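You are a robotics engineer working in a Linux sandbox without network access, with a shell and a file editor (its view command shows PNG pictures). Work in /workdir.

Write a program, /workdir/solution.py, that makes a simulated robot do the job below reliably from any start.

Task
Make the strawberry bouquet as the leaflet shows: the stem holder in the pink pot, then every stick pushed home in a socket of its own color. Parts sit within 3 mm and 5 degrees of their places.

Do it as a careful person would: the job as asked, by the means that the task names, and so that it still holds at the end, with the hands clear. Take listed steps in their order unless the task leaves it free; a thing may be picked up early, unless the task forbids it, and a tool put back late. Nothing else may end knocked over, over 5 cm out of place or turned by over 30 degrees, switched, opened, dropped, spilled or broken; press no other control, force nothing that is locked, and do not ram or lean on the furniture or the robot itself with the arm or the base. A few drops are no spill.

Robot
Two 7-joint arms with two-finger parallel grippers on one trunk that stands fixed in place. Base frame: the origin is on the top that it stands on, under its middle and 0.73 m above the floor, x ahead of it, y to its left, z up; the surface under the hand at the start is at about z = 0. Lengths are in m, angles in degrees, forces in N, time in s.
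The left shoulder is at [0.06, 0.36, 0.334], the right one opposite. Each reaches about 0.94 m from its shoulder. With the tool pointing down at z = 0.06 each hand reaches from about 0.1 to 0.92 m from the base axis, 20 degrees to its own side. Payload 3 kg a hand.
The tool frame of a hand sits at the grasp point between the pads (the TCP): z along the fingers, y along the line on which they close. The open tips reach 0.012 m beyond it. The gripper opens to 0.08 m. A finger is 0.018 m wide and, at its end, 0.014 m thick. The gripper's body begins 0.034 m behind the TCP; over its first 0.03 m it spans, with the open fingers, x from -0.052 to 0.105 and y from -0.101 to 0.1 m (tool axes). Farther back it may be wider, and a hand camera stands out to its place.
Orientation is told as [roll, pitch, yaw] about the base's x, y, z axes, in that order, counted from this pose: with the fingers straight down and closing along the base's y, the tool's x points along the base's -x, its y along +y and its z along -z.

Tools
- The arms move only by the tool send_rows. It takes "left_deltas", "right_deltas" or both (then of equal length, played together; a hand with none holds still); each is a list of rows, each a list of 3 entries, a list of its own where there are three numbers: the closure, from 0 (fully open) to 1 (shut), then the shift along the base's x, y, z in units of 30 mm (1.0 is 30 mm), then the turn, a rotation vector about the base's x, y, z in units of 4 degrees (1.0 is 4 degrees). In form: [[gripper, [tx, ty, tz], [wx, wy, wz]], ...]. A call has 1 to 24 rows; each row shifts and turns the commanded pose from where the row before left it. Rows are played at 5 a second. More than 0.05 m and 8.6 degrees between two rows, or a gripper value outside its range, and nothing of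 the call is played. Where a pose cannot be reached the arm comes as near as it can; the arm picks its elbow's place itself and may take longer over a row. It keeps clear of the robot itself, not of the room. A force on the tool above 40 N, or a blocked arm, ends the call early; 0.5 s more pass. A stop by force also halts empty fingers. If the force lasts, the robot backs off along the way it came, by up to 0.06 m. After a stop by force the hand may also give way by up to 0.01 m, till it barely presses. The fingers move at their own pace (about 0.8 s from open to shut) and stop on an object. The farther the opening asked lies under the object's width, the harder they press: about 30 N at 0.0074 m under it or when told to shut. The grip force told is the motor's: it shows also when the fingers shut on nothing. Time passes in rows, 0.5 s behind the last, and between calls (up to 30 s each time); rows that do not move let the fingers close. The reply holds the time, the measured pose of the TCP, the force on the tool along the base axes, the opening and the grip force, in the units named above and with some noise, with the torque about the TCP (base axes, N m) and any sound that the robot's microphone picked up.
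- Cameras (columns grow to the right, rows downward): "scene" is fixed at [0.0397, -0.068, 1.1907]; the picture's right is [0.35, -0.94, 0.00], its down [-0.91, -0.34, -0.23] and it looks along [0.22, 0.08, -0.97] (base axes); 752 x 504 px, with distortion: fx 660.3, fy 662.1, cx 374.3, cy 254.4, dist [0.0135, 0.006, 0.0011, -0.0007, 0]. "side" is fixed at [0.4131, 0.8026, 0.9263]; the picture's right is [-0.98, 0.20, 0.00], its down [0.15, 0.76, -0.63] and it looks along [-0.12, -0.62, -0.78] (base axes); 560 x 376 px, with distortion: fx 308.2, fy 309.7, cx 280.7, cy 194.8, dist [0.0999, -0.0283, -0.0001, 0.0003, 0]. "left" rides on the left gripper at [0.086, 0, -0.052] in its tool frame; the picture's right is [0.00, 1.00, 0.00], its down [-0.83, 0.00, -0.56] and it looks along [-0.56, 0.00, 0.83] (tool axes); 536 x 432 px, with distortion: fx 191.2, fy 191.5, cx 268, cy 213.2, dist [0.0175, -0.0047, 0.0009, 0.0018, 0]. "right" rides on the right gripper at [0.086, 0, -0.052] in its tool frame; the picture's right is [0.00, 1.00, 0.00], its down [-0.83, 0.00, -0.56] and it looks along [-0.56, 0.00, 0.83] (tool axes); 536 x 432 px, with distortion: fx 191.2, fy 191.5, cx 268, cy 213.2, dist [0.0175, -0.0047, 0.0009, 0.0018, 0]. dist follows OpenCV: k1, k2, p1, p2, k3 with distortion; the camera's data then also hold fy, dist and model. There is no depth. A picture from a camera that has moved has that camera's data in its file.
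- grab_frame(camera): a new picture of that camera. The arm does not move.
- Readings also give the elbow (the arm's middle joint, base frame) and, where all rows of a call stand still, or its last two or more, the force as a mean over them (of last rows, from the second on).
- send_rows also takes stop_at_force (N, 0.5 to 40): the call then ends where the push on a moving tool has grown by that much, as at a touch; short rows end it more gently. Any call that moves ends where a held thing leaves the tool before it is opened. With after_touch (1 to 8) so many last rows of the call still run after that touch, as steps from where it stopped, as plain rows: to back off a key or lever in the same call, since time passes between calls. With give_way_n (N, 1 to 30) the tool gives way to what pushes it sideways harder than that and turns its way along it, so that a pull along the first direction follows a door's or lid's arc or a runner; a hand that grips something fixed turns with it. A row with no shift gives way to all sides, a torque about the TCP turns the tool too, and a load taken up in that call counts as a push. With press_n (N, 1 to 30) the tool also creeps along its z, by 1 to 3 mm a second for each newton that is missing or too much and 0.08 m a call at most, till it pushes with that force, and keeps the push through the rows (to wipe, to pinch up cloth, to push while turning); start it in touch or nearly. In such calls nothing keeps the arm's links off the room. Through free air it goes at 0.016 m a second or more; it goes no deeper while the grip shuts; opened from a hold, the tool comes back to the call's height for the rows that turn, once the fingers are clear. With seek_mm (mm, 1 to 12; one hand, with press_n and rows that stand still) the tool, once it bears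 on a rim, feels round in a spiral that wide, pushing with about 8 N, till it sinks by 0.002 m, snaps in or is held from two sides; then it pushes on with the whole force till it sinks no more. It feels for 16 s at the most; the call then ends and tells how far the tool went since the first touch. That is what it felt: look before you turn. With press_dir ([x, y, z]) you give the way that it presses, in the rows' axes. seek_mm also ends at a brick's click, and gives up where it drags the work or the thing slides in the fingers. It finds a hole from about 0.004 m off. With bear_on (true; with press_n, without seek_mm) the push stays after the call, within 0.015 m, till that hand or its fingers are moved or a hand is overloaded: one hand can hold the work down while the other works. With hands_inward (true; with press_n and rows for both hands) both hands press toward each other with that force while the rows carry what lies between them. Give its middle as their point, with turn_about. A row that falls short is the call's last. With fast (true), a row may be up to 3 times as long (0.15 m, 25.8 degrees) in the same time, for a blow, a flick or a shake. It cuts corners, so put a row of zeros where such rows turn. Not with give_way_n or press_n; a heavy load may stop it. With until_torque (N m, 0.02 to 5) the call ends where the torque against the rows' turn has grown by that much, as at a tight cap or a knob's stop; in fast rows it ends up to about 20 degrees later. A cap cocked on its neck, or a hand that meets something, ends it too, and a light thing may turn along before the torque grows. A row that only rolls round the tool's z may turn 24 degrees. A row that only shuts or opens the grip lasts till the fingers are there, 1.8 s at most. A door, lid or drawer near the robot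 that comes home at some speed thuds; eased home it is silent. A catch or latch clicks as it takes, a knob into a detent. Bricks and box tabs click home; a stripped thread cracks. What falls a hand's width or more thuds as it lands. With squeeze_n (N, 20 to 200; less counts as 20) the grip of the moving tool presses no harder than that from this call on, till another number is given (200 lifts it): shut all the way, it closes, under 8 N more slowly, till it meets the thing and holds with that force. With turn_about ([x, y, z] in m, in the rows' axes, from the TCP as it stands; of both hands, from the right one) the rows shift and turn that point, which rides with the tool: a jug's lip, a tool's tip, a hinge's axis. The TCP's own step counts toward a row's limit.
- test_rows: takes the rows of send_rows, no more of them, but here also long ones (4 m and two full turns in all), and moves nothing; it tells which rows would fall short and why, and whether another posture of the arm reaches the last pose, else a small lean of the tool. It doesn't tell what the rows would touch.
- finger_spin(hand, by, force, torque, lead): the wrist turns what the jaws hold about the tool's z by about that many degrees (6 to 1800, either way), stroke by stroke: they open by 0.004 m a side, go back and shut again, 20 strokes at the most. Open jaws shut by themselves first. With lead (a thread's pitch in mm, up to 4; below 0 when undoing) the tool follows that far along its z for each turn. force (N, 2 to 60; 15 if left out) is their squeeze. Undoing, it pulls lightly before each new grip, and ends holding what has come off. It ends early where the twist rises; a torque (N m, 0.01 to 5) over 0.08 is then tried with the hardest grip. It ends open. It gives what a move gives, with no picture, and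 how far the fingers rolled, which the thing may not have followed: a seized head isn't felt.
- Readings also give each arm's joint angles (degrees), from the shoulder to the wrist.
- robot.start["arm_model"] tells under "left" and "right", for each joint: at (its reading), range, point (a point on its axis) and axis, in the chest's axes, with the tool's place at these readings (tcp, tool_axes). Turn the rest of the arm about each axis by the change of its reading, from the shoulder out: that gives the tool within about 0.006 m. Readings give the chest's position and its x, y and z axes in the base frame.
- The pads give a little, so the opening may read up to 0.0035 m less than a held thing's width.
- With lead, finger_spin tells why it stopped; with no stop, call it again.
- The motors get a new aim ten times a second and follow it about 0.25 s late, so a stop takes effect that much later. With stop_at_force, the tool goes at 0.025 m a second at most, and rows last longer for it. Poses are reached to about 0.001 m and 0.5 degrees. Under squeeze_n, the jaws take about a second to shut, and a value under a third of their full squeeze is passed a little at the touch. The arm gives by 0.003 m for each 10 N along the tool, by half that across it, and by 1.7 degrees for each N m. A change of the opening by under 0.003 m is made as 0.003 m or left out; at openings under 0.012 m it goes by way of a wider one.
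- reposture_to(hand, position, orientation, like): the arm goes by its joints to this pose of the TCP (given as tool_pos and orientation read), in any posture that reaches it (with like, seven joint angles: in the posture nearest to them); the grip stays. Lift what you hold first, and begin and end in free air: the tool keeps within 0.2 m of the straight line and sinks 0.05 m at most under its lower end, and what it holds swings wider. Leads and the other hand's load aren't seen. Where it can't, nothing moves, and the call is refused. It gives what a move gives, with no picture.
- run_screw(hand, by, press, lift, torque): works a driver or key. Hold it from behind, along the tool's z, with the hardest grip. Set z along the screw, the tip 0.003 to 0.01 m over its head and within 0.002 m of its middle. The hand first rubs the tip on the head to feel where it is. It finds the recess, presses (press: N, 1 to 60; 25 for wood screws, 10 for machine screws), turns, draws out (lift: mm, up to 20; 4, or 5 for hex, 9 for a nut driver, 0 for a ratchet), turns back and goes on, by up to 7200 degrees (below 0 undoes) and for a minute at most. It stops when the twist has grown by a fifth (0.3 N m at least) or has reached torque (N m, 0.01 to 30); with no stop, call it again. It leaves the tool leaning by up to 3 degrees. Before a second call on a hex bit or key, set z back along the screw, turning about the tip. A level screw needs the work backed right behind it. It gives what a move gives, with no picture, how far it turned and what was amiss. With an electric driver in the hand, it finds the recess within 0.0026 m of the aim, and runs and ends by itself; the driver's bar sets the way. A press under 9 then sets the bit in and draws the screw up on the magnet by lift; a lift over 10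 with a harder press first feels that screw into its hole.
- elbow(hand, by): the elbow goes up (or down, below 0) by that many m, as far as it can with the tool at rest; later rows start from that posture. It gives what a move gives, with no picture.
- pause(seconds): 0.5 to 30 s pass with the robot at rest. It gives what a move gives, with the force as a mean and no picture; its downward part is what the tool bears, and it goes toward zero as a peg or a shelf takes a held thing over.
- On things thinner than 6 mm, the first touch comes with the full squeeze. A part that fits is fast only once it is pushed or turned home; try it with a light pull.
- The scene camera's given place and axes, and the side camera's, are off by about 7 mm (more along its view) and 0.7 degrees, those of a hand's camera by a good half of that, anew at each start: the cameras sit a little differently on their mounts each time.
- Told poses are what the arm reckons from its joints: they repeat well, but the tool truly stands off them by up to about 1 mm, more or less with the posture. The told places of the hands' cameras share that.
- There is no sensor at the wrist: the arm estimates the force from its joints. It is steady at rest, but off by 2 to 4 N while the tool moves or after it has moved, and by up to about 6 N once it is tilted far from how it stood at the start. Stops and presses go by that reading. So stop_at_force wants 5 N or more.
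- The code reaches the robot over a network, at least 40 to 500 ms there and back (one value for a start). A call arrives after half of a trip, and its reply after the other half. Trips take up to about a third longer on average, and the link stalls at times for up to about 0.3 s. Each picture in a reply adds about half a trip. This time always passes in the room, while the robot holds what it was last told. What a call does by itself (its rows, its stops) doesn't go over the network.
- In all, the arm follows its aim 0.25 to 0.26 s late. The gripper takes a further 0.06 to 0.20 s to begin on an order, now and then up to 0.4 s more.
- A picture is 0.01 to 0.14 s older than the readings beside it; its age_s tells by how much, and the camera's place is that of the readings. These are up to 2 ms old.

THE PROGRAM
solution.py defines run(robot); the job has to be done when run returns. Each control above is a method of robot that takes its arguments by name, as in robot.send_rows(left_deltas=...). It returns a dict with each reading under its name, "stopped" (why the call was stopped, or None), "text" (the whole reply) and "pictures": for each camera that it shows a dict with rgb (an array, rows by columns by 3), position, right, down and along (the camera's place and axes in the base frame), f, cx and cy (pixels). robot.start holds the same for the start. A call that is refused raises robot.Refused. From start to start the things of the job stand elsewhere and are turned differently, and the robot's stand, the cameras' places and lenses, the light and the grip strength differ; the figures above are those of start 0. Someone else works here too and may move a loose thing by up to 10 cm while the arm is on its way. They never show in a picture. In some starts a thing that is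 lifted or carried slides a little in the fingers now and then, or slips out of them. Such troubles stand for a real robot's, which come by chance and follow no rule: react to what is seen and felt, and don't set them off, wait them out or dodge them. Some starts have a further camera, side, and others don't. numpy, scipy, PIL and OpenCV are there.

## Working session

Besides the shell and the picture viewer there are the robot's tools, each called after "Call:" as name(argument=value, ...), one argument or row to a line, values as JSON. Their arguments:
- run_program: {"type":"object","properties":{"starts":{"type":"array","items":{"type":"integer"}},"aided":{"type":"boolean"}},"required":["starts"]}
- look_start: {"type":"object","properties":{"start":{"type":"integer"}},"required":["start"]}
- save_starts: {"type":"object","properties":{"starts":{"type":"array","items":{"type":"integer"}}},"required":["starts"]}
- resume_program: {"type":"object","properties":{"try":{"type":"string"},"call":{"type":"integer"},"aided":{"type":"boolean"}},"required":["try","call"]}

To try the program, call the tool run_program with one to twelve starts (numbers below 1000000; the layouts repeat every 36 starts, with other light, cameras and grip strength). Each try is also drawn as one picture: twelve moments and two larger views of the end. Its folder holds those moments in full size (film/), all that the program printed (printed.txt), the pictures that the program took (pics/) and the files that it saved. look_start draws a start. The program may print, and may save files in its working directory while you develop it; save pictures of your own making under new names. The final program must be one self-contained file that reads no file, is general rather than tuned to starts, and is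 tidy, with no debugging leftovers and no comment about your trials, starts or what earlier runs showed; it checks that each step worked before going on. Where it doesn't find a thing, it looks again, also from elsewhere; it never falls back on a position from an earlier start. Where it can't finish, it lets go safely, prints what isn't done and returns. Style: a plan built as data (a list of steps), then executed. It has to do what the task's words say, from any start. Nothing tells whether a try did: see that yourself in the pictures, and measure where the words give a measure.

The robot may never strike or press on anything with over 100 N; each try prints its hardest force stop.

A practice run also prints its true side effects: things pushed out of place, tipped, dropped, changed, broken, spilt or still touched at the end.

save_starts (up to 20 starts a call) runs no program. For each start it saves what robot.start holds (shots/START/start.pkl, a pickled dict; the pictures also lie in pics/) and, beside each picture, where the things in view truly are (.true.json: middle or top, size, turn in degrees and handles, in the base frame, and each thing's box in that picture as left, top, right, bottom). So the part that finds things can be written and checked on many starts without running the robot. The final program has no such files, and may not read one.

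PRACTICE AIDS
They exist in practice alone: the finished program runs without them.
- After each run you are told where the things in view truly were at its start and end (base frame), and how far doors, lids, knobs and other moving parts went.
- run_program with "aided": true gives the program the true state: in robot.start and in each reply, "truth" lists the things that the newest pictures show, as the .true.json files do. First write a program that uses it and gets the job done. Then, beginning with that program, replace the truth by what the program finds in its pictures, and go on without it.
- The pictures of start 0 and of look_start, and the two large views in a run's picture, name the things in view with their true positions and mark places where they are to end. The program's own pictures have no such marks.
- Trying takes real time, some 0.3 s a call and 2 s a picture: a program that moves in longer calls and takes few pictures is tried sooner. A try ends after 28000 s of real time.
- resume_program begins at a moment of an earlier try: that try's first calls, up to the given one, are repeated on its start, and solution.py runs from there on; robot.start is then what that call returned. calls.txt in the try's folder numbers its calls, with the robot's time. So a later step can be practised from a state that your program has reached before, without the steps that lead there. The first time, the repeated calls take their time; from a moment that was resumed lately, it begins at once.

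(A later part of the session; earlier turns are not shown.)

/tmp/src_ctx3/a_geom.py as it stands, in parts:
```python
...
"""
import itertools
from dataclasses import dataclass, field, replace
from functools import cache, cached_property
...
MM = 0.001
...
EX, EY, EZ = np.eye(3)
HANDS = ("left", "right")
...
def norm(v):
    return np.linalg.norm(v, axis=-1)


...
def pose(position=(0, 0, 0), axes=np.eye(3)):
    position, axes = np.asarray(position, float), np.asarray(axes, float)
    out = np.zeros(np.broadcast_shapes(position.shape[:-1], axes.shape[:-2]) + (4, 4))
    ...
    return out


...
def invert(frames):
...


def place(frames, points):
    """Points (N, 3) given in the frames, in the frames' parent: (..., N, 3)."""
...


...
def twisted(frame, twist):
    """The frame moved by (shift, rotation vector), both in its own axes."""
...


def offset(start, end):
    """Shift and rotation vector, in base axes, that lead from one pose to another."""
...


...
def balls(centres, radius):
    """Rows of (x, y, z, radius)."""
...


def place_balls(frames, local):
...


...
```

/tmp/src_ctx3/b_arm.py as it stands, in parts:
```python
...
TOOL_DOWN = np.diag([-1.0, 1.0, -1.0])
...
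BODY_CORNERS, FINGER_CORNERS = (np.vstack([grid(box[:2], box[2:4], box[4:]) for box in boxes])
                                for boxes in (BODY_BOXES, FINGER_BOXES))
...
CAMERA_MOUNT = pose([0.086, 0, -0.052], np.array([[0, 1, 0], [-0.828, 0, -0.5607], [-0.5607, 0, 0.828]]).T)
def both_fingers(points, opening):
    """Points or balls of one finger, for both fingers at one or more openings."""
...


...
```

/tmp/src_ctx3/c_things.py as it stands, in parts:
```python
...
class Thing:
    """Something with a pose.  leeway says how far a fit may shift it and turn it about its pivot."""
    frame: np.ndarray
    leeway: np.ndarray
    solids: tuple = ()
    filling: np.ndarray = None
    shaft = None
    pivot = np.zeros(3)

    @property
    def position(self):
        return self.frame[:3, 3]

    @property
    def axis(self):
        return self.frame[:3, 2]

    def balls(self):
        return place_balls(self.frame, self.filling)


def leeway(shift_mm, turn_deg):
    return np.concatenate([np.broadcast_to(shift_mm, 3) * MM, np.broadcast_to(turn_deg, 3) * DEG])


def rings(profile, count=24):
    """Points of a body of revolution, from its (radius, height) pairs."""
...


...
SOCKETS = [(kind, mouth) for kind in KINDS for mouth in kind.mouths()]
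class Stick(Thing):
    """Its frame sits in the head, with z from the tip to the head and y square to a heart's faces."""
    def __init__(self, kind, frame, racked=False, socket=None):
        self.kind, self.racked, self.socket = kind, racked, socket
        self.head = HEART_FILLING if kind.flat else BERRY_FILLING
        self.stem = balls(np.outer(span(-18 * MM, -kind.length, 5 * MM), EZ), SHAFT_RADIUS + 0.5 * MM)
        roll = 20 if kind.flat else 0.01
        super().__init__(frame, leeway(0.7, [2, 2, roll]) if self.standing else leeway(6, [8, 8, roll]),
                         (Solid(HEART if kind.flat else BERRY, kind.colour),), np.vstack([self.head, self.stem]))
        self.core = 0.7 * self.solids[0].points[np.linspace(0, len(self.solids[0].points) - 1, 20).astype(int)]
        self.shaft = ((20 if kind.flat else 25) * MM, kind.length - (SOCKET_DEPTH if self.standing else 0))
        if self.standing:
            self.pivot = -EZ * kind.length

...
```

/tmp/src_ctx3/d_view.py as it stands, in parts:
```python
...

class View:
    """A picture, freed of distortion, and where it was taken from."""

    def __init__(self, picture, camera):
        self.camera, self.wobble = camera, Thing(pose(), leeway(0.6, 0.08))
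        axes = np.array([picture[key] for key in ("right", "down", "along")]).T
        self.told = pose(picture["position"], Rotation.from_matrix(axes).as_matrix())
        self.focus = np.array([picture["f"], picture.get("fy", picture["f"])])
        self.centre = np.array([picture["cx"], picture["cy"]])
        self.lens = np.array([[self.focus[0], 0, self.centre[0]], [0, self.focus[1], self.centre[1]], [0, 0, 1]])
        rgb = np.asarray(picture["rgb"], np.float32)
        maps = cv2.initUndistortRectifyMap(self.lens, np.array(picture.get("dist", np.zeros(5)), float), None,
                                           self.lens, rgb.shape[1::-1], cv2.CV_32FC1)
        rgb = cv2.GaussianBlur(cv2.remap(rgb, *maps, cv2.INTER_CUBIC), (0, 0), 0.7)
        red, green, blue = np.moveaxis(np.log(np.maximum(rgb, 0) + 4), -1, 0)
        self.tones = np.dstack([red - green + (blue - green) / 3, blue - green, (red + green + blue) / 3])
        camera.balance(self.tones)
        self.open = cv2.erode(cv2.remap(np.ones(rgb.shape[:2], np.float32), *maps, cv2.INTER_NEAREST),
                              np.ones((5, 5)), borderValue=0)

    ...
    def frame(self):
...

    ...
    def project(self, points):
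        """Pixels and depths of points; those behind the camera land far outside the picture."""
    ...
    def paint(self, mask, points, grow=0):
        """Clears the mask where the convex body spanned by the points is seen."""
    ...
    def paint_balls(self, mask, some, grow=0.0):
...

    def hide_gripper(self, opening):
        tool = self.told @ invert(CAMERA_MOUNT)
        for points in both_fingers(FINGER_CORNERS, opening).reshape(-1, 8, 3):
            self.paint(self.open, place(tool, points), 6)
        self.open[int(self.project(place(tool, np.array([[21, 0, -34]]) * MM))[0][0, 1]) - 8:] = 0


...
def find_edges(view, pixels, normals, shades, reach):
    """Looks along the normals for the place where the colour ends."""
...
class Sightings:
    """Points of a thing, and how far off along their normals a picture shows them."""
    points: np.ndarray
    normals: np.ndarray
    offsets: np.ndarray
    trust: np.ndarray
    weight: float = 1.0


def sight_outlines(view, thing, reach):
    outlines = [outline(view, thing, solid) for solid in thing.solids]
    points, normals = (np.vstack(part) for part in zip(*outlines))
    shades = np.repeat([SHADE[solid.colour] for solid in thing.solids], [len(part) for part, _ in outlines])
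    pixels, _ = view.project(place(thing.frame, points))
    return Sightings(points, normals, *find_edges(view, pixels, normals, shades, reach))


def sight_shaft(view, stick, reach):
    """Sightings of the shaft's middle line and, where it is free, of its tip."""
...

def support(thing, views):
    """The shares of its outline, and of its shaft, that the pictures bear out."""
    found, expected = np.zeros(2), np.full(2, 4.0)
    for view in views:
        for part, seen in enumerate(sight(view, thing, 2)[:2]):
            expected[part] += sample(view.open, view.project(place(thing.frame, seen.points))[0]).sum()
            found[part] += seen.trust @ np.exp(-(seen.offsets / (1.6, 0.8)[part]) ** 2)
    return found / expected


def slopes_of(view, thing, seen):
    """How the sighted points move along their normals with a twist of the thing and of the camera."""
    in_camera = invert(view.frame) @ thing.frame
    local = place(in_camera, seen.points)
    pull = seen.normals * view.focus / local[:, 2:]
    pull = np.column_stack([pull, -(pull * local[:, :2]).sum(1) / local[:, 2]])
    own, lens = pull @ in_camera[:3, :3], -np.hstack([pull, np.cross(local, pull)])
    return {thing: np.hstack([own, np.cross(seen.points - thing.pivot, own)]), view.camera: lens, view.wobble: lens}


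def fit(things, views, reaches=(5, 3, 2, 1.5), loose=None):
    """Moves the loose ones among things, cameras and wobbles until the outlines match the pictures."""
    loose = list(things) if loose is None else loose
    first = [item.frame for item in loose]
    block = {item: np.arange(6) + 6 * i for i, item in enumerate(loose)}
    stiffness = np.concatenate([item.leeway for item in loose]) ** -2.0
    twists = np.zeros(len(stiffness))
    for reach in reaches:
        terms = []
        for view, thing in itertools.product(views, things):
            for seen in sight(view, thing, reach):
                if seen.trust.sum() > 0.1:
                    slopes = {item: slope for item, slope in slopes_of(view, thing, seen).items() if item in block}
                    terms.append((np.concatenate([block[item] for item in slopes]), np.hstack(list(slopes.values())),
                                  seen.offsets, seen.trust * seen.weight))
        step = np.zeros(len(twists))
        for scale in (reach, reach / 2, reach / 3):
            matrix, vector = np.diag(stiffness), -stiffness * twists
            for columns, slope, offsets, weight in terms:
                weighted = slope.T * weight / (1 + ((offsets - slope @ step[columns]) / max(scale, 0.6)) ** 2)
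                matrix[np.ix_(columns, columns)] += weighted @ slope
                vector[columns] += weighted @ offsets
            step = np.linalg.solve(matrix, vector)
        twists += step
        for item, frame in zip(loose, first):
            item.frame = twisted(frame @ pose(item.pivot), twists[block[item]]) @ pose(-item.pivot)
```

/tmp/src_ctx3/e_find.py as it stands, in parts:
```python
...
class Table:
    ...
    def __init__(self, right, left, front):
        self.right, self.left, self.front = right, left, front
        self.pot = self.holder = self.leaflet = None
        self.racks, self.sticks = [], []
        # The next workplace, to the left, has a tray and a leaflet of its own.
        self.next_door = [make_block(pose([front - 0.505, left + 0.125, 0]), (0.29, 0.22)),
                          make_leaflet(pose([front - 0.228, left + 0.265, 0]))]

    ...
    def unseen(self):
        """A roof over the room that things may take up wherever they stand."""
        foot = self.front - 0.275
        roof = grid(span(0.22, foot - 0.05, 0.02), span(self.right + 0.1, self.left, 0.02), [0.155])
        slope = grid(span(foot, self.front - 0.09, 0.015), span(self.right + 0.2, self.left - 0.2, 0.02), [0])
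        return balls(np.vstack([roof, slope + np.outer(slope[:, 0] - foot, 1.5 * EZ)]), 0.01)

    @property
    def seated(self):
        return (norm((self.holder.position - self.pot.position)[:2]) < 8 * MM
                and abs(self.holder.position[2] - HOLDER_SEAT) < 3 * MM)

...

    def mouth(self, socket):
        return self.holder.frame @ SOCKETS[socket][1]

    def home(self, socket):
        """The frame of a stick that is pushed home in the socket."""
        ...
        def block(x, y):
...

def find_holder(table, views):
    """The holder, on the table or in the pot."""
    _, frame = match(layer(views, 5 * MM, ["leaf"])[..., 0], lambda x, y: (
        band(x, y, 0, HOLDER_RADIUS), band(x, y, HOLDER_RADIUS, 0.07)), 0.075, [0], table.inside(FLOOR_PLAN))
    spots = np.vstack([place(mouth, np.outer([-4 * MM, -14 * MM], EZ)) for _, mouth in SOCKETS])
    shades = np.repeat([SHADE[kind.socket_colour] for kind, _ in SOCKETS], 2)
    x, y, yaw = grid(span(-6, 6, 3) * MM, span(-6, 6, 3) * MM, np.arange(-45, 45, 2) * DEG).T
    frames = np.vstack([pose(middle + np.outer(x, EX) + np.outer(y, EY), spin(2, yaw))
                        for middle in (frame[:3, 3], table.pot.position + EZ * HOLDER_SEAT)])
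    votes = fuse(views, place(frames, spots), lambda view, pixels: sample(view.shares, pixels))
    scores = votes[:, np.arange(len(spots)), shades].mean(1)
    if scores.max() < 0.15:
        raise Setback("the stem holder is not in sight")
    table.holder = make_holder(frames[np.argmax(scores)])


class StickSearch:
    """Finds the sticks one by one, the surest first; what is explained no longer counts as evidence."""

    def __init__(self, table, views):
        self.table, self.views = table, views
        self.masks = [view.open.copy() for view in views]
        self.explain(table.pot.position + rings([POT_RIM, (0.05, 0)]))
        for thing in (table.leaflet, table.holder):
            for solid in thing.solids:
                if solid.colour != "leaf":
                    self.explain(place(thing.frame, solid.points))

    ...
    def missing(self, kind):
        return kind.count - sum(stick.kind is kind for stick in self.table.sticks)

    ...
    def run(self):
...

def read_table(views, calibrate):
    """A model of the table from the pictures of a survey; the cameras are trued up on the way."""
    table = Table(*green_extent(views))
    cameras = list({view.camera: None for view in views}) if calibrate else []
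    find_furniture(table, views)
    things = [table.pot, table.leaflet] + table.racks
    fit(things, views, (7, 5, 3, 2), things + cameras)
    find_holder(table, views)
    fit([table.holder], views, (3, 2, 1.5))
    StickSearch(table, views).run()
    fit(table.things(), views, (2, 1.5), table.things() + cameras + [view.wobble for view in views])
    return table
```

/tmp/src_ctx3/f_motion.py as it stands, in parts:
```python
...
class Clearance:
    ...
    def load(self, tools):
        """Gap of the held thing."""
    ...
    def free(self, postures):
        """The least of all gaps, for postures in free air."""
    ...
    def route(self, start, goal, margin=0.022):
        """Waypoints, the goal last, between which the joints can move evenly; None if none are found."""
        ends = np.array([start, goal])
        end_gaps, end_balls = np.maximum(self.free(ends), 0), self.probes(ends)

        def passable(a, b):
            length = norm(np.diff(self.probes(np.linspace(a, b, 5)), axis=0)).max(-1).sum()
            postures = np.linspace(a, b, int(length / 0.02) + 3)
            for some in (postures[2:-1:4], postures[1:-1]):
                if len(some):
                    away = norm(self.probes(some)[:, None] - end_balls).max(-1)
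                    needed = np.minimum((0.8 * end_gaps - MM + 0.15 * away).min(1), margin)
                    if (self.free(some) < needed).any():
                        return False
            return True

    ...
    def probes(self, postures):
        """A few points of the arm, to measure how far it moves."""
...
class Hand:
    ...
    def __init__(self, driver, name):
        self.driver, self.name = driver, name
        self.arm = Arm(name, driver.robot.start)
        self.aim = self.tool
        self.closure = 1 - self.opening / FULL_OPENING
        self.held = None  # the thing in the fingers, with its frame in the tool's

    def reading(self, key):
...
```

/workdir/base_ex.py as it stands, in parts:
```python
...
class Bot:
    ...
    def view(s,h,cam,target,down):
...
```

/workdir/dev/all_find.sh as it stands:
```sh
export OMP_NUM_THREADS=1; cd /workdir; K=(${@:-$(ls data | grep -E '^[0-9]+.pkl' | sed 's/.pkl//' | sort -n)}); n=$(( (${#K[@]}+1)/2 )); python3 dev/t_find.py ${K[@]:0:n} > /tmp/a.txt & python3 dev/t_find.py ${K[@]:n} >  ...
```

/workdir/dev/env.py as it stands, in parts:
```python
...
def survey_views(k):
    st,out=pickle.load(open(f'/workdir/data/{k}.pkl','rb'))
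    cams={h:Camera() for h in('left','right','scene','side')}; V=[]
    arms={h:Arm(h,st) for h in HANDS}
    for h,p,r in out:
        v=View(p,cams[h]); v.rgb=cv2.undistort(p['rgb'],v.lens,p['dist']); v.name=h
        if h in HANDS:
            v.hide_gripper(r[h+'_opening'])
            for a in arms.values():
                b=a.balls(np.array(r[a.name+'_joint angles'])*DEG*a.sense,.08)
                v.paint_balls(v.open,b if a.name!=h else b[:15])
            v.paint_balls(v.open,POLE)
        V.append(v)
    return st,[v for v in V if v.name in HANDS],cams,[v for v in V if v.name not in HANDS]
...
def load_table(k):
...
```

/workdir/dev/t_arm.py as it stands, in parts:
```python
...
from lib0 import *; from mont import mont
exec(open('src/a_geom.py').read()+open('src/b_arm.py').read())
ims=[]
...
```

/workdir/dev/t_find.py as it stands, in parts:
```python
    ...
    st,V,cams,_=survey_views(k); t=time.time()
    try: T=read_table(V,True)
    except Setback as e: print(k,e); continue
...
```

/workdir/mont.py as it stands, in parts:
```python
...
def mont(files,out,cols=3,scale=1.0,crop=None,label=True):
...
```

```bash
cd /workdir && cat > /tmp/f.py <<'E'
exec(open('/workdir/dev/env.py').read())
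ims=[]
for k in (20,21):
    st,V,cams,_=survey_views(k); d=pickle.load(open(f'/workdir/data/T{k}.pkl','rb'))
    _,out=pickle.load(open(f'/workdir/data/{k}.pkl','rb'))
    for h in HANDS: cams[h].frame=d['cams'][h]
    for i in (1,9):
        v=V[i]; r=out[i][2]; h=v.name
        tool=pose(r[h+'_tool_pos'],Rotation.from_euler('xyz',r[h+'_orientation'],degrees=True).as_matrix()@TOOL_DOWN)
        s=3; im=cv2.resize(v.rgb[...,::-1],None,fx=s,fy=s,interpolation=cv2.INTER_CUBIC)
        for p in v.project(place(tool,both_fingers(FINGER_CORNERS[:8],r[h+'_opening'])))[0]:
            q=((p+.5)*s-.5).round().astype(int); cv2.circle(im,tuple(map(int,q)),2,(0,0,255),-1)
        ims.append(im[190*s:380*s,130*s:410*s]); print(k,h,np.round(np.concatenate(offset(pose(),cams[h].frame))/leeway(1,1),1))
mont(ims,'/workdir/v/a.png',2)
E
python3 /tmp/f.py
```

```text
20 left [-0.6 -0.9  2.9  0.7  0.2  0.1]
20 right [ 0.4  2.9  3.   0.2 -0.1  0.2]
21 left [ 0.3  4.8 -4.8  0.7  0.3 -0.4]
21 right [ 2.8 -1.9  4.8  0.1 -0.3 -0.1]
```

View /workdir/v/a.png

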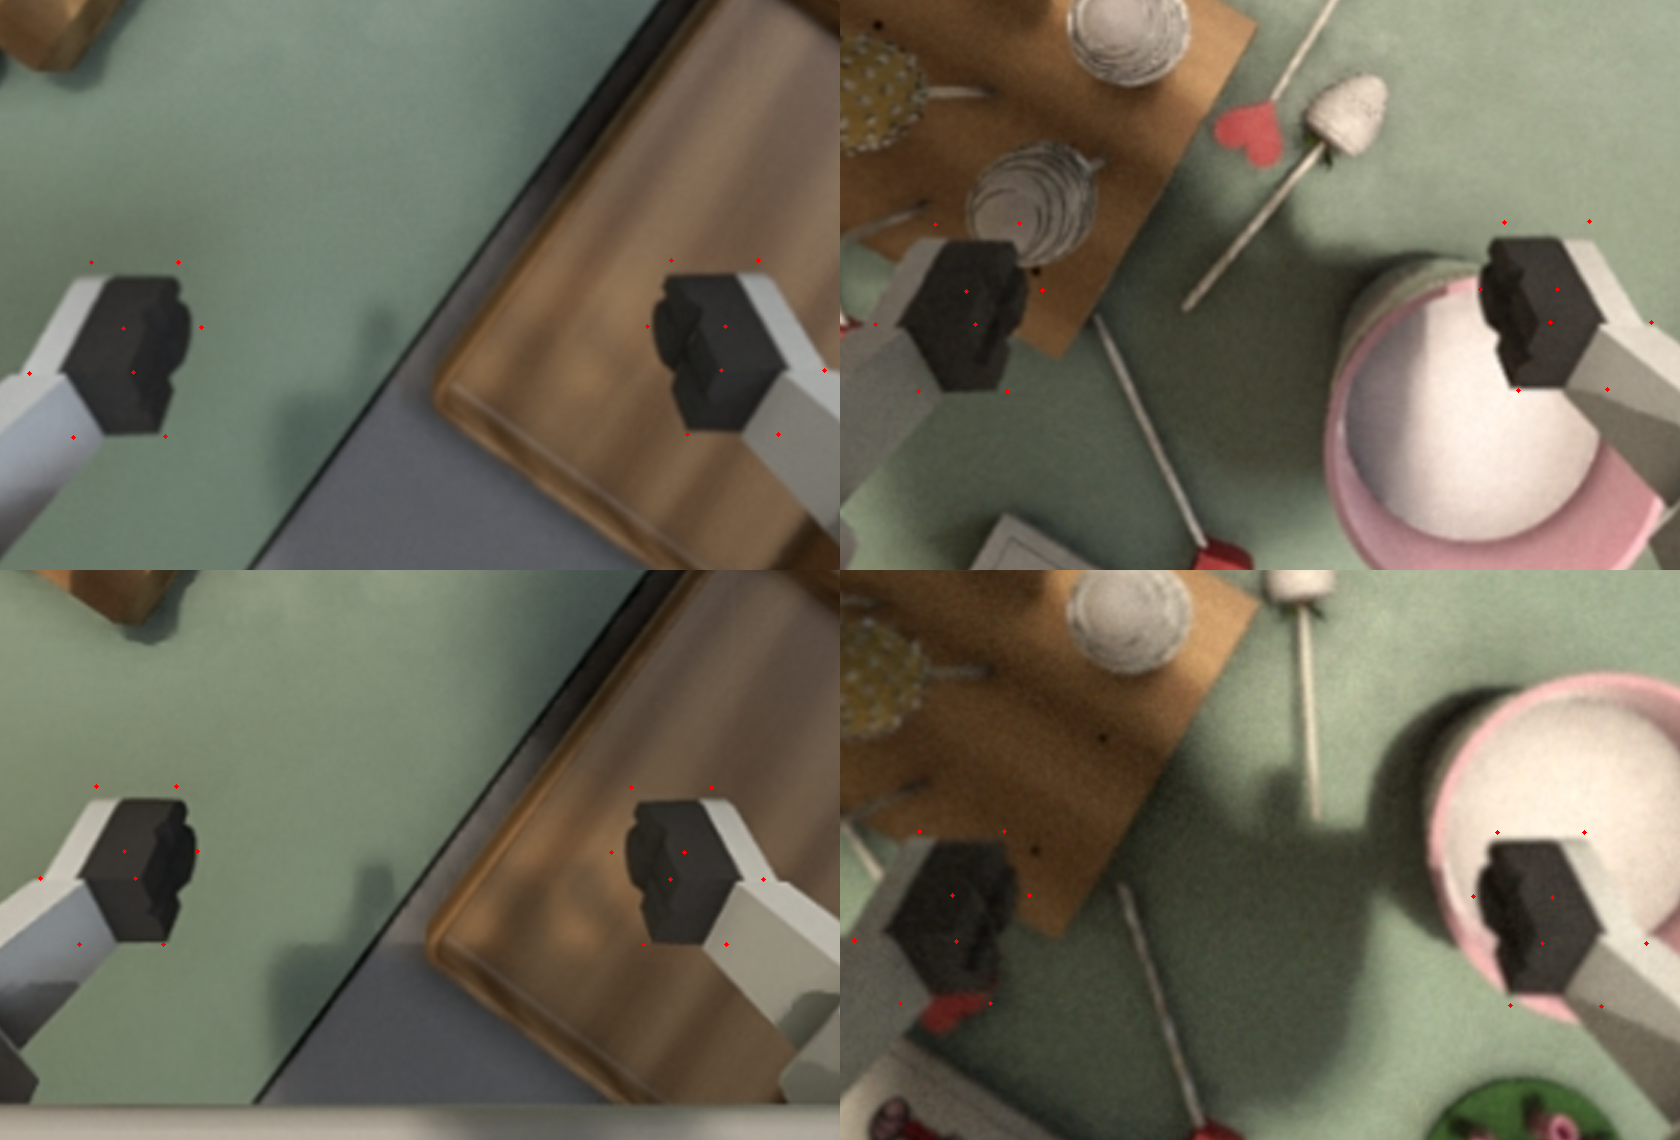

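```bash
cd /workdir && python3 - <<'E'
import re
def sub(f,a,b,n=1):
    s=open(f).read(); assert s.count(a)>=1,(f,a); assert n==0 or s.count(a)==n,(f,a,s.count(a)); open(f,'w').write(s.replace(a,b))
sub('src/a_geom.py','import itertools\n','import copy\nimport itertools\n')
f='src/c_things.py'
sub(f,'and turn it about its pivot."""','and turn it about its hinge."""')
sub(f,'    pivot = np.zeros(3)\n','    hinge = pose()\n')
sub(f,'''        return place_balls(self.frame, self.filling)

''','''        return place_balls(self.frame, self.filling)

    def at(self, frame):
        twin = copy.copy(self)
        twin.frame = frame
        return twin

''')
sub(f,'self.pivot = -EZ * kind.length','self.hinge = pose(-EZ * kind.length)')
f='src/d_view.py'
sub(f,'''    own, lens = pull @ in_camera[:3, :3], -np.hstack([pull, np.cross(local, pull)])
    return {thing: np.hstack([own, np.cross(seen.points - thing.pivot, own)]), view.camera: lens, view.wobble: lens}
''','''    own, lens = pull @ (in_camera @ thing.hinge)[:3, :3], -np.hstack([pull, np.cross(local, pull)])
    levers = place(invert(thing.hinge), seen.points)
    return {thing: np.hstack([own, np.cross(levers, own)]), view.camera: lens, view.wobble: lens}
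''')
sub(f,'twisted(frame @ pose(item.pivot), twists[block[item]]) @ pose(-item.pivot)','twisted(frame @ item.hinge, twists[block[item]]) @ invert(item.hinge)')
sub(f,'loose=None):','loose=None, freedom=1.0):')
sub(f,'np.concatenate([item.leeway for item in loose]) ** -2.0','np.concatenate([item.leeway * freedom for item in loose]) ** -2.0')
sub(f,'''    def hide_gripper(self, opening):
        tool = self.told @ invert(CAMERA_MOUNT)
        for points in both_fingers(FINGER_CORNERS, opening).reshape(-1, 8, 3):
            self.paint(self.open, place(tool, points), 6)
        self.open[int(self.project(place(tool, np.array([[21, 0, -34]]) * MM))[0][0, 1]) - 8:] = 0
''','''    def hide_gripper(self, tool, opening, grow):
        for points in both_fingers(FINGER_CORNERS, opening).reshape(-1, 8, 3):
            self.paint(self.open, place(tool, points), grow)
        self.open[int(self.project(place(tool, np.array([[21, 0, -34]]) * MM))[0][0, 1]) - 8:] = 0

    def relative_to(self, frame):
        """The same picture, with its place told in another frame."""
        twin = copy.copy(self)
        twin.told = invert(frame) @ self.told
        return twin

    def clear_for(self, thing, others):
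        """The same picture, less the parts where other balls come before the thing."""
        twin, own = copy.copy(self), thing.balls()
        (pixels, depth), (own_pixels, own_depth) = self.project(others[:, :3]), self.project(own[:, :3])
        apart = (norm(pixels[:, None] - own_pixels) / self.focus[0] - (others[:, 3] / depth)[:, None] - own[:, 3] / own_depth)
        before = ((apart < 0.04) & (depth[:, None] < own_depth)).any(1)
        twin.open = self.open.copy()
        twin.paint_balls(twin.open, others[before], 0.5 * MM)
        return twin
''')
f='src/f_motion.py'
sub(f,'end_gaps, end_balls = np.maximum(self.free(ends), 0), self.probes(ends)','end_gaps, end_balls = self.free(ends), self.probes(ends)')
sub(f,'(0.8 * end_gaps - MM + 0.15 * away)','(end_gaps - 0.2 * np.abs(end_gaps) - MM + 0.15 * away)')
sub(f,'''        self.held = None  # the thing in the fingers, with its frame in the tool's
''','''        self.mount = invert(self.tool) @ camera_frame(driver.robot.start["pictures"][name])
        self.held = None  # the thing in the fingers, with its frame in the tool's
        self.held_views = []
''')
f='src/d_view.py'
sub(f,'''        axes = np.array([picture[key] for key in ("right", "down", "along")]).T
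        self.told = pose(picture["position"], Rotation.from_matrix(axes).as_matrix())
''','''        self.told = camera_frame(picture)
''')
sub(f,'class View:','''def camera_frame(picture):
    axes = np.array([picture[key] for key in ("right", "down", "along")]).T
    return pose(picture["position"], Rotation.from_matrix(axes).as_matrix())


class View:''')
sub('dev/env.py',"v.hide_gripper(r[h+'_opening'])","v.hide_gripper(v.told@invert(CAMERA_MOUNT),r[h+'_opening'],6)")
E
cat > /tmp/w.py <<'E'
exec(open('/workdir/dev/env.py').read())
for k in range(25):
    T=load_table(k); print(k,'%.3f %.3f %.3f'%(T.right,T.left,T.front),'pot',(T.pot.position[:2]),'rel',T.pot.position[:2]-[T.front-.745,T.left-.583], 'sticks x %.2f %.2f y %.2f %.2f'%(*[f([p[0]-T.front+.745 for s in T.sticks for p in(s.tip,s.position)]) for f in(min,max)],*[f([p[1]-T.left+.583 for s in T.sticks for p in(s.tip,s.position)]) for f in(min,max)]))
E
python3 /tmp/w.py
```

```text
0 -0.664 0.588 0.752 pot [ 0.261 -0.024] rel [ 0.254 -0.029] sticks x 0.20 0.48 y -0.45 0.57
1 -0.664 0.584 0.752 pot [ 0.256 -0.034] rel [ 0.249 -0.035] sticks x 0.17 0.50 y -0.35 0.35
2 -0.752 0.480 0.740 pot [ 0.286 -0.134] rel [ 0.291 -0.031] sticks x 0.20 0.53 y -0.35 0.47
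3 -0.664 0.580 0.744 pot [ 0.285 -0.021] rel [ 0.286 -0.018] sticks x 0.18 0.50 y -0.37 0.34
4 -0.660 0.580 0.744 pot [ 0.334 -0.038] rel [ 0.335 -0.035] sticks x 0.12 0.44 y -0.35 0.40
5 -0.760 0.488 0.748 pot [ 0.322 -0.152] rel [ 0.319 -0.057] sticks x 0.19 0.55 y -0.35 0.39
6 -0.652 0.584 0.744 pot [ 0.323 -0.037] rel [ 0.324 -0.038] sticks x 0.17 0.52 y -0.40 0.33
7 -0.712 0.532 0.744 pot [ 0.247 -0.027] rel [0.248 0.024] sticks x 0.22 0.50 y -0.35 0.34
8 -0.552 0.688 0.748 pot [0.285 0.085] rel [ 0.282 -0.02 ] sticks x 0.10 0.51 y -0.42 0.38
9 -0.564 0.680 0.748 pot [0.251 0.106] rel [0.248 0.009] sticks x 0.14 0.51 y -0.36 0.38
10 -0.660 0.588 0.752 pot [ 0.269 -0.071] rel [ 0.262 -0.076] sticks x 0.14 0.57 y -0.35 0.38
11 -0.648 0.580 0.740 pot [ 0.263 -0.048] rel [ 0.268 -0.045] sticks x 0.18 0.52 y -0.35 0.34
12 -0.660 0.588 0.752 pot [ 0.29 -0.03] rel [ 0.283 -0.035] sticks x 0.19 0.50 y -0.36 0.63
13 -0.652 0.584 0.748 pot [ 0.331 -0.04 ] rel [ 0.328 -0.041] sticks x 0.19 0.50 y -0.36 0.39
14 -0.660 0.584 0.744 pot [ 0.258 -0.036] rel [ 0.259 -0.037] sticks x 0.16 0.53 y -0.40 0.66
15 -0.652 0.580 0.740 pot [ 0.332 -0.04 ] rel [ 0.337 -0.037] sticks x 0.17 0.52 y -0.42 0.65
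16 -0.656 0.588 0.744 pot [ 0.259 -0.026] rel [ 0.26  -0.031] sticks x 0.19 0.51 y -0.36 0.33
17 -0.660 0.588 0.748 pot [ 0.267 -0.023] rel [ 0.264 -0.028] sticks x 0.26 0.59 y -0.36 0.33
18 -0.648 0.580 0.732 pot [ 0.29  -0.029] rel [ 0.303 -0.026] sticks x 0.14 0.63 y -0.35 0.54
19 -0.612 0.628 0.696 pot [ 0.234 -0.003] rel [ 0.283 -0.048] sticks x 0.17 0.65 y -0.35 0.34
20 -0.664 0.580 0.748 pot [ 0.338 -0.04 ] rel [ 0.335 -0.037] sticks x 0.14 0.48 y -0.41 0.33
21 -0.664 0.576 0.748 pot [ 0.255 -0.041] rel [ 0.252 -0.034] sticks x 0.21 0.48 y -0.36 0.36
22 -0.716 0.536 0.756 pot [ 0.316 -0.099] rel [ 0.305 -0.052] sticks x 0.14 0.56 y -0.46 0.41
23 -0.756 0.488 0.756 pot [ 0.312 -0.15 ] rel [ 0.301 -0.055] sticks x 0.14 0.48 y -0.45 0.51
24 -0.660 0.580 0.748 pot [ 0.255 -0.012] rel [ 0.252 -0.009] sticks x 0.18 0.56 y -0.39 0.38
```

```bash
cd /workdir && python3 - <<'E'
def sub(f,a,b,n=1):
    s=open(f).read(); assert s.count(a)>=1,(f,a); assert n==0 or s.count(a)==n,(f,a,s.count(a)); open(f,'w').write(s.replace(a,b))
f='src/d_view.py'
sub(f,'''    weight: float = 1.0

''','''    weight: float = 1.0
    swell: float = 1e-3  # how far all the offsets may be off together

''')
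sub(f,'''    pixels, _ = view.project(place(thing.frame, points))
    return Sightings(points, normals, *find_edges(view, pixels, normals, shades, reach))
''','''    pixels, _ = view.project(place(thing.frame, points))
    per_mm = MM * view.focus[0] / norm(thing.position - view.frame[:3, 3])
    return Sightings(points, normals, *find_edges(view, pixels, normals, shades, reach),
                     min(1, per_mm ** -2), 0.2 + 0.3 * per_mm)
''')
sub(f,'''                                  seen.offsets, seen.trust * seen.weight))''','''                                  seen.offsets, seen.trust * seen.weight, seen.swell))''')
sub(f,'''            for columns, slope, offsets, weight in terms:
                weighted = slope.T * weight / (1 + ((offsets - slope @ step[columns]) / max(scale, 0.6)) ** 2)
''','''            for columns, slope, offsets, trust, swell in terms:
                weight = trust / (1 + ((offsets - slope @ step[columns]) / max(scale, 0.6)) ** 2)
                weighted = (slope - weight @ slope / (weight.sum() + swell ** -2)).T * weight
''')
sub(f,'''def support(thing, views):
    """The shares of its outline, and of its shaft, that the pictures bear out."""
    found, expected = np.zeros(2), np.full(2, 4.0)
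''','''def support(thing, views, unseen=0.0):
    """The shares of its outline, and of its shaft, that the pictures bear out; unseen where they show too little."""
    found, expected = np.full(2, 4.0 * unseen), np.full(2, 4.0)
''')
sub(f,'''            found[part] += seen.trust @ np.exp(-(seen.offsets / (1.6, 0.8)[part]) ** 2)''','''            found[part] += seen.trust @ np.exp(-(seen.offsets / (1.2 + seen.swell, 0.8)[part]) ** 2)''')
f='src/e_find.py'
sub(f,'''        self.racks, self.sticks = [], []
''','''        self.racks, self.sticks = [], []
        self.middle = np.array([front - 0.745, left - 0.583, 0])  # where the robot's base would stand in front of it
''')
sub(f,'''        return balls(np.vstack([roof, slope + np.outer(slope[:, 0] - foot, 1.5 * EZ)]), 0.01)
''','''        bouquet = [stick.position + rings([(0.04, 0.01), (0.08, 0.01)], 16) for stick in self.sticks if stick.socket is not None]
        return balls(np.vstack([roof, slope + np.outer(slope[:, 0] - foot, 1.5 * EZ)] + bouquet), 0.01)
''')
sub(f,'''        return (norm((self.holder.position - self.pot.position)[:2]) < 8 * MM
''','''        return (self.holder is not None and norm((self.holder.position - self.pot.position)[:2]) < 8 * MM
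''')
sub(f,'''    def mouth(self, socket):''','''    def waiting(self, kind=None):
        return [stick for stick in self.sticks if stick.socket is None and kind in (None, stick.kind)]

    def bouquet(self, kinds):
        """The sticks of these kinds as they will stand."""
        return [Stick(kind, self.home(socket), socket=socket) for socket, (kind, _) in enumerate(SOCKETS) if kind in kinds]

    def remove(self, thing):
        if thing is self.holder:
            self.holder = None
        else:
            self.sticks.remove(thing)

    def mouth(self, socket):''')
sub(f,'''    def __init__(self, table, views):
        self.table, self.views = table, views
''','''    def __init__(self, table, views, in_hand):
        self.table, self.views, self.in_hand = table, views, in_hand
''')
sub(f,'for thing in (table.leaflet, table.holder):','for thing in filter(None, (table.leaflet, table.holder)):')
sub(f,'sum(stick.kind is kind for stick in self.table.sticks)','sum(thing.kind is kind for thing in self.table.sticks + self.in_hand)')
sub(f,'def read_table(views, calibrate):','def read_table(views, in_hand):')
sub(f,'''for view in views}) if calibrate else []''','''for view in views})''')
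sub(f,'''    find_holder(table, views)
    fit([table.holder], views, (3, 2, 1.5))
    StickSearch(table, views).run()
''','''    if all(thing.kind for thing in in_hand):
        find_holder(table, views)
        fit([table.holder], views, (3, 2, 1.5))
    StickSearch(table, views, in_hand).run()
''')
sub('src/c_things.py','    shaft = None\n','    kind = shaft = None\n')
sub('dev/t_find.py','read_table(V,True)','read_table(V,[])')
E
cp -r data /tmp/data_T_old 2>/dev/null; time bash dev/all_find.sh | cut -c1-260
```

```text
8s 0 17 stand 0.68/0.00 loose 0.34/0.16 med [ 0.1 -0.8  0.5  0.1  0.2] sd [0.6 0.5 0.3 0.4 0.6] pink [ 0.3 -0.4] stem [ 0.1 -0.9] yaw 0.2
8s 1 17 stand 0.75/0.00 loose 0.52/0.19 med [ 0.5 -0.6  0.5  0.   0.4] sd [0.5 0.5 0.4 0.5 0.5] pink [ 0.5 -0.7] stem [ 0.8 -0.7] yaw -0.1
8s 2 17 stand 0.67/0.00 loose 0.21/0.20 med [-0.2  0.7  0.5  0.1 -0.5] sd [5.9 8.1 3.3 5.8 7.4] pink [0.3 0.5] stem [0.3 0.6] yaw 0.3 BAD pink  [0.389, 0.083, 0.012] [ 23. -31.  13.] tilt 103/81
8s 3 17 stand 0.74/0.00 loose 0.47/0.19 med [-2.   0.1  0.7  0.1  0.8] sd [0.4 0.8 0.4 0.5 0.7] pink [-1.4  0.2] stem [-0.5 -0. ] yaw -0.1
8s 4 17 stand 0.72/0.24 loose 0.28/0.19 med [0.2 1.4 0.3 0.1 0.1] sd [0.5 0.5 0.3 0.4 0.7] pink [0.4 1.5] stem [0.5 1.3] yaw -0.1
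8s 5 17 stand 0.65/0.00 loose 0.37/0.15 med [ 0.2  1.1  0.3 -0.1  0.3] sd [0.4 0.6 0.5 0.4 0.5] pink [0.1 0.4] stem [1.1 1.3] yaw -0.0
8s 6 17 stand 0.69/0.00 loose 0.49/0.17 med [-1.1 -0.3  0.4  0.2  0.4] sd [0.5 0.8 0.3 0.4 0.7] pink [-1.2 -0.6] stem [-0.5 -0. ] yaw -0.1
7s 7 17 stand 0.72/0.23 loose 0.42/0.13 med [-0.   0.1  0.6  0.1  0.5] sd [0.6 0.6 0.5 0.7 0.7] pink [0.6 0.6] stem [ 0.1 -0.3] yaw 0.3
8s 8 17 stand 0.75/0.00 loose 0.40/0.18 med [0.2 1.2 0.4 0.1 0.2] sd [0.5 0.8 0.5 0.5 0.8] pink [1.2 0.9] stem [0.7 0.8] yaw -0.1
8s 9 17 stand 0.79/0.00 loose 0.38/0.17 med [-1.1  0.4  0.5  0.4  0.4] sd [0.4 0.6 0.3 0.5 0.5] pink [-0.7 -0.2] stem [-0.4  0. ] yaw 0.2
7s 10 17 stand 0.77/0.00 loose 0.33/0.18 med [-0.2  1.2  0.5  0.2  0.3] sd [0.4 0.5 0.4 0.5 0.6] pink [0.1 0.7] stem [0.2 1.2] yaw -0.1
8s 11 17 stand 0.74/0.22 loose 0.50/0.21 med [ 0.6 -1.3  0.5  0.2  0.3] sd [0.7 0.7 0.3 0.5 0.7] pink [ 1.2 -1. ] stem [ 1.2 -0.7] yaw -0.4
7s 12 16 stand 0.75/0.00 loose 0.35/0.17 med [-0.1  1.   0.4  0.3  0.3] sd [17.5 13.5  5.2 35.   5.9] pink [0.6 0.6] stem [0.1 0.4] yaw -0.1 BAD pink  [0.398, 0.159, 0.043] [-68.  53.  20.] tilt 2/137
8s 13 17 stand 0.77/0.26 loose 0.32/0.15 med [-0.2 -0.   0.3  0.2  0.2] sd [0.4 1.  0.3 0.4 0.3] pink [ 0.1 -0.3] stem [0.7 0. ] yaw -0.1
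8s 14 17 stand 0.78/0.00 loose 0.24/0.16 med [-1.  -0.2  0.7  0.1  0.1] sd [15.   6.1  1.4  2.5 15.7] pink [-0.5 -0.5] stem [-0.3 -0.7] yaw -0.0 BAD pink  [0.358, 0.089, 0.018] [ 57. -23.   6.] tilt 104/94
9s 15 17 stand 0.72/0.00 loose 0.42/0.19 med [ 1.   0.4  0.4 -0.1  0.2] sd [0.4 0.5 0.6 0.5 0.6] pink [1.  0.3] stem [ 1.2 -0.2] yaw -0.4
8s 16 17 stand 0.77/0.00 loose 0.52/0.13 med [-0.6  1.   0.5  0.3  0.4] sd [0.4 0.6 0.3 0.5 0.3] pink [0.2 0.9] stem [0.2 1. ] yaw 0.0
7s 17 17 stand 0.77/0.00 loose 0.56/0.15 med [ 0.2 -0.8  0.2  0.3  0.1] sd [0.4 0.6 0.4 0.5 0.3] pink [ 0.8 -1.3] stem [ 0.9 -0.9] yaw -0.0
8s 18 17 stand 0.77/0.00 loose 0.49/0.15 med [-2.   0.   0.5  0.2  0.4] sd [0.5 0.6 0.5 0.5 1. ] pink [-1.7 -0.6] stem [-1.8  0.4] yaw 0.4
8s 19 17 stand 0.78/0.00 loose 0.43/0.20 med [ 0.7 -1.2  0.3  0.4  0.1] sd [0.5 0.6 0.4 0.5 0.6] pink [ 1.8 -1.6] stem [ 0.5 -0.6] yaw 0.1
8s 20 17 stand 0.79/0.00 loose 0.51/0.15 med [ 0.6 -1.7  0.6  0.   0.3] sd [0.6 0.5 0.5 0.4 1. ] pink [ 1.6 -1.7] stem [ 1.5 -1.4] yaw 0.3
7s 21 17 stand 0.74/0.00 loose 0.46/0.17 med [-1.4 -0.5  0.7  0.3  0.7] sd [0.6 0.5 0.4 0.3 0.4] pink [-1.2 -0.8] stem [-0.6 -1.3] yaw -0.3
8s 22 17 stand 0.76/0.00 loose 0.35/0.15 med [-0.2 -1.9  0.4 -0.   0.4] sd [0.5 0.7 0.4 0.5 0.9] pink [ 0.5 -2. ] stem [ 0.3 -1.5] yaw 0.1
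8s 23 17 stand 0.71/0.00 loose 0.41/0.14 med [ 0.9 -1.4  0.6 -0.1 -0. ] sd [0.6 0.6 0.4 0.4 1.1] pink [ 1.2 -1.5] stem [ 0.9 -1.5] yaw 0.0
7s 24 17 stand 0.77/0.00 loose 0.41/0.14 med [-1.3 -0.3  0.5  0.   0.2] sd [0.5 0.6 0.3 0.7 0.8] pink [-0.5 -0.6] stem [-1.   0.2] yaw 0.2
real	1m46.788s
user	3m23.921s
sys	0m1.196s
```

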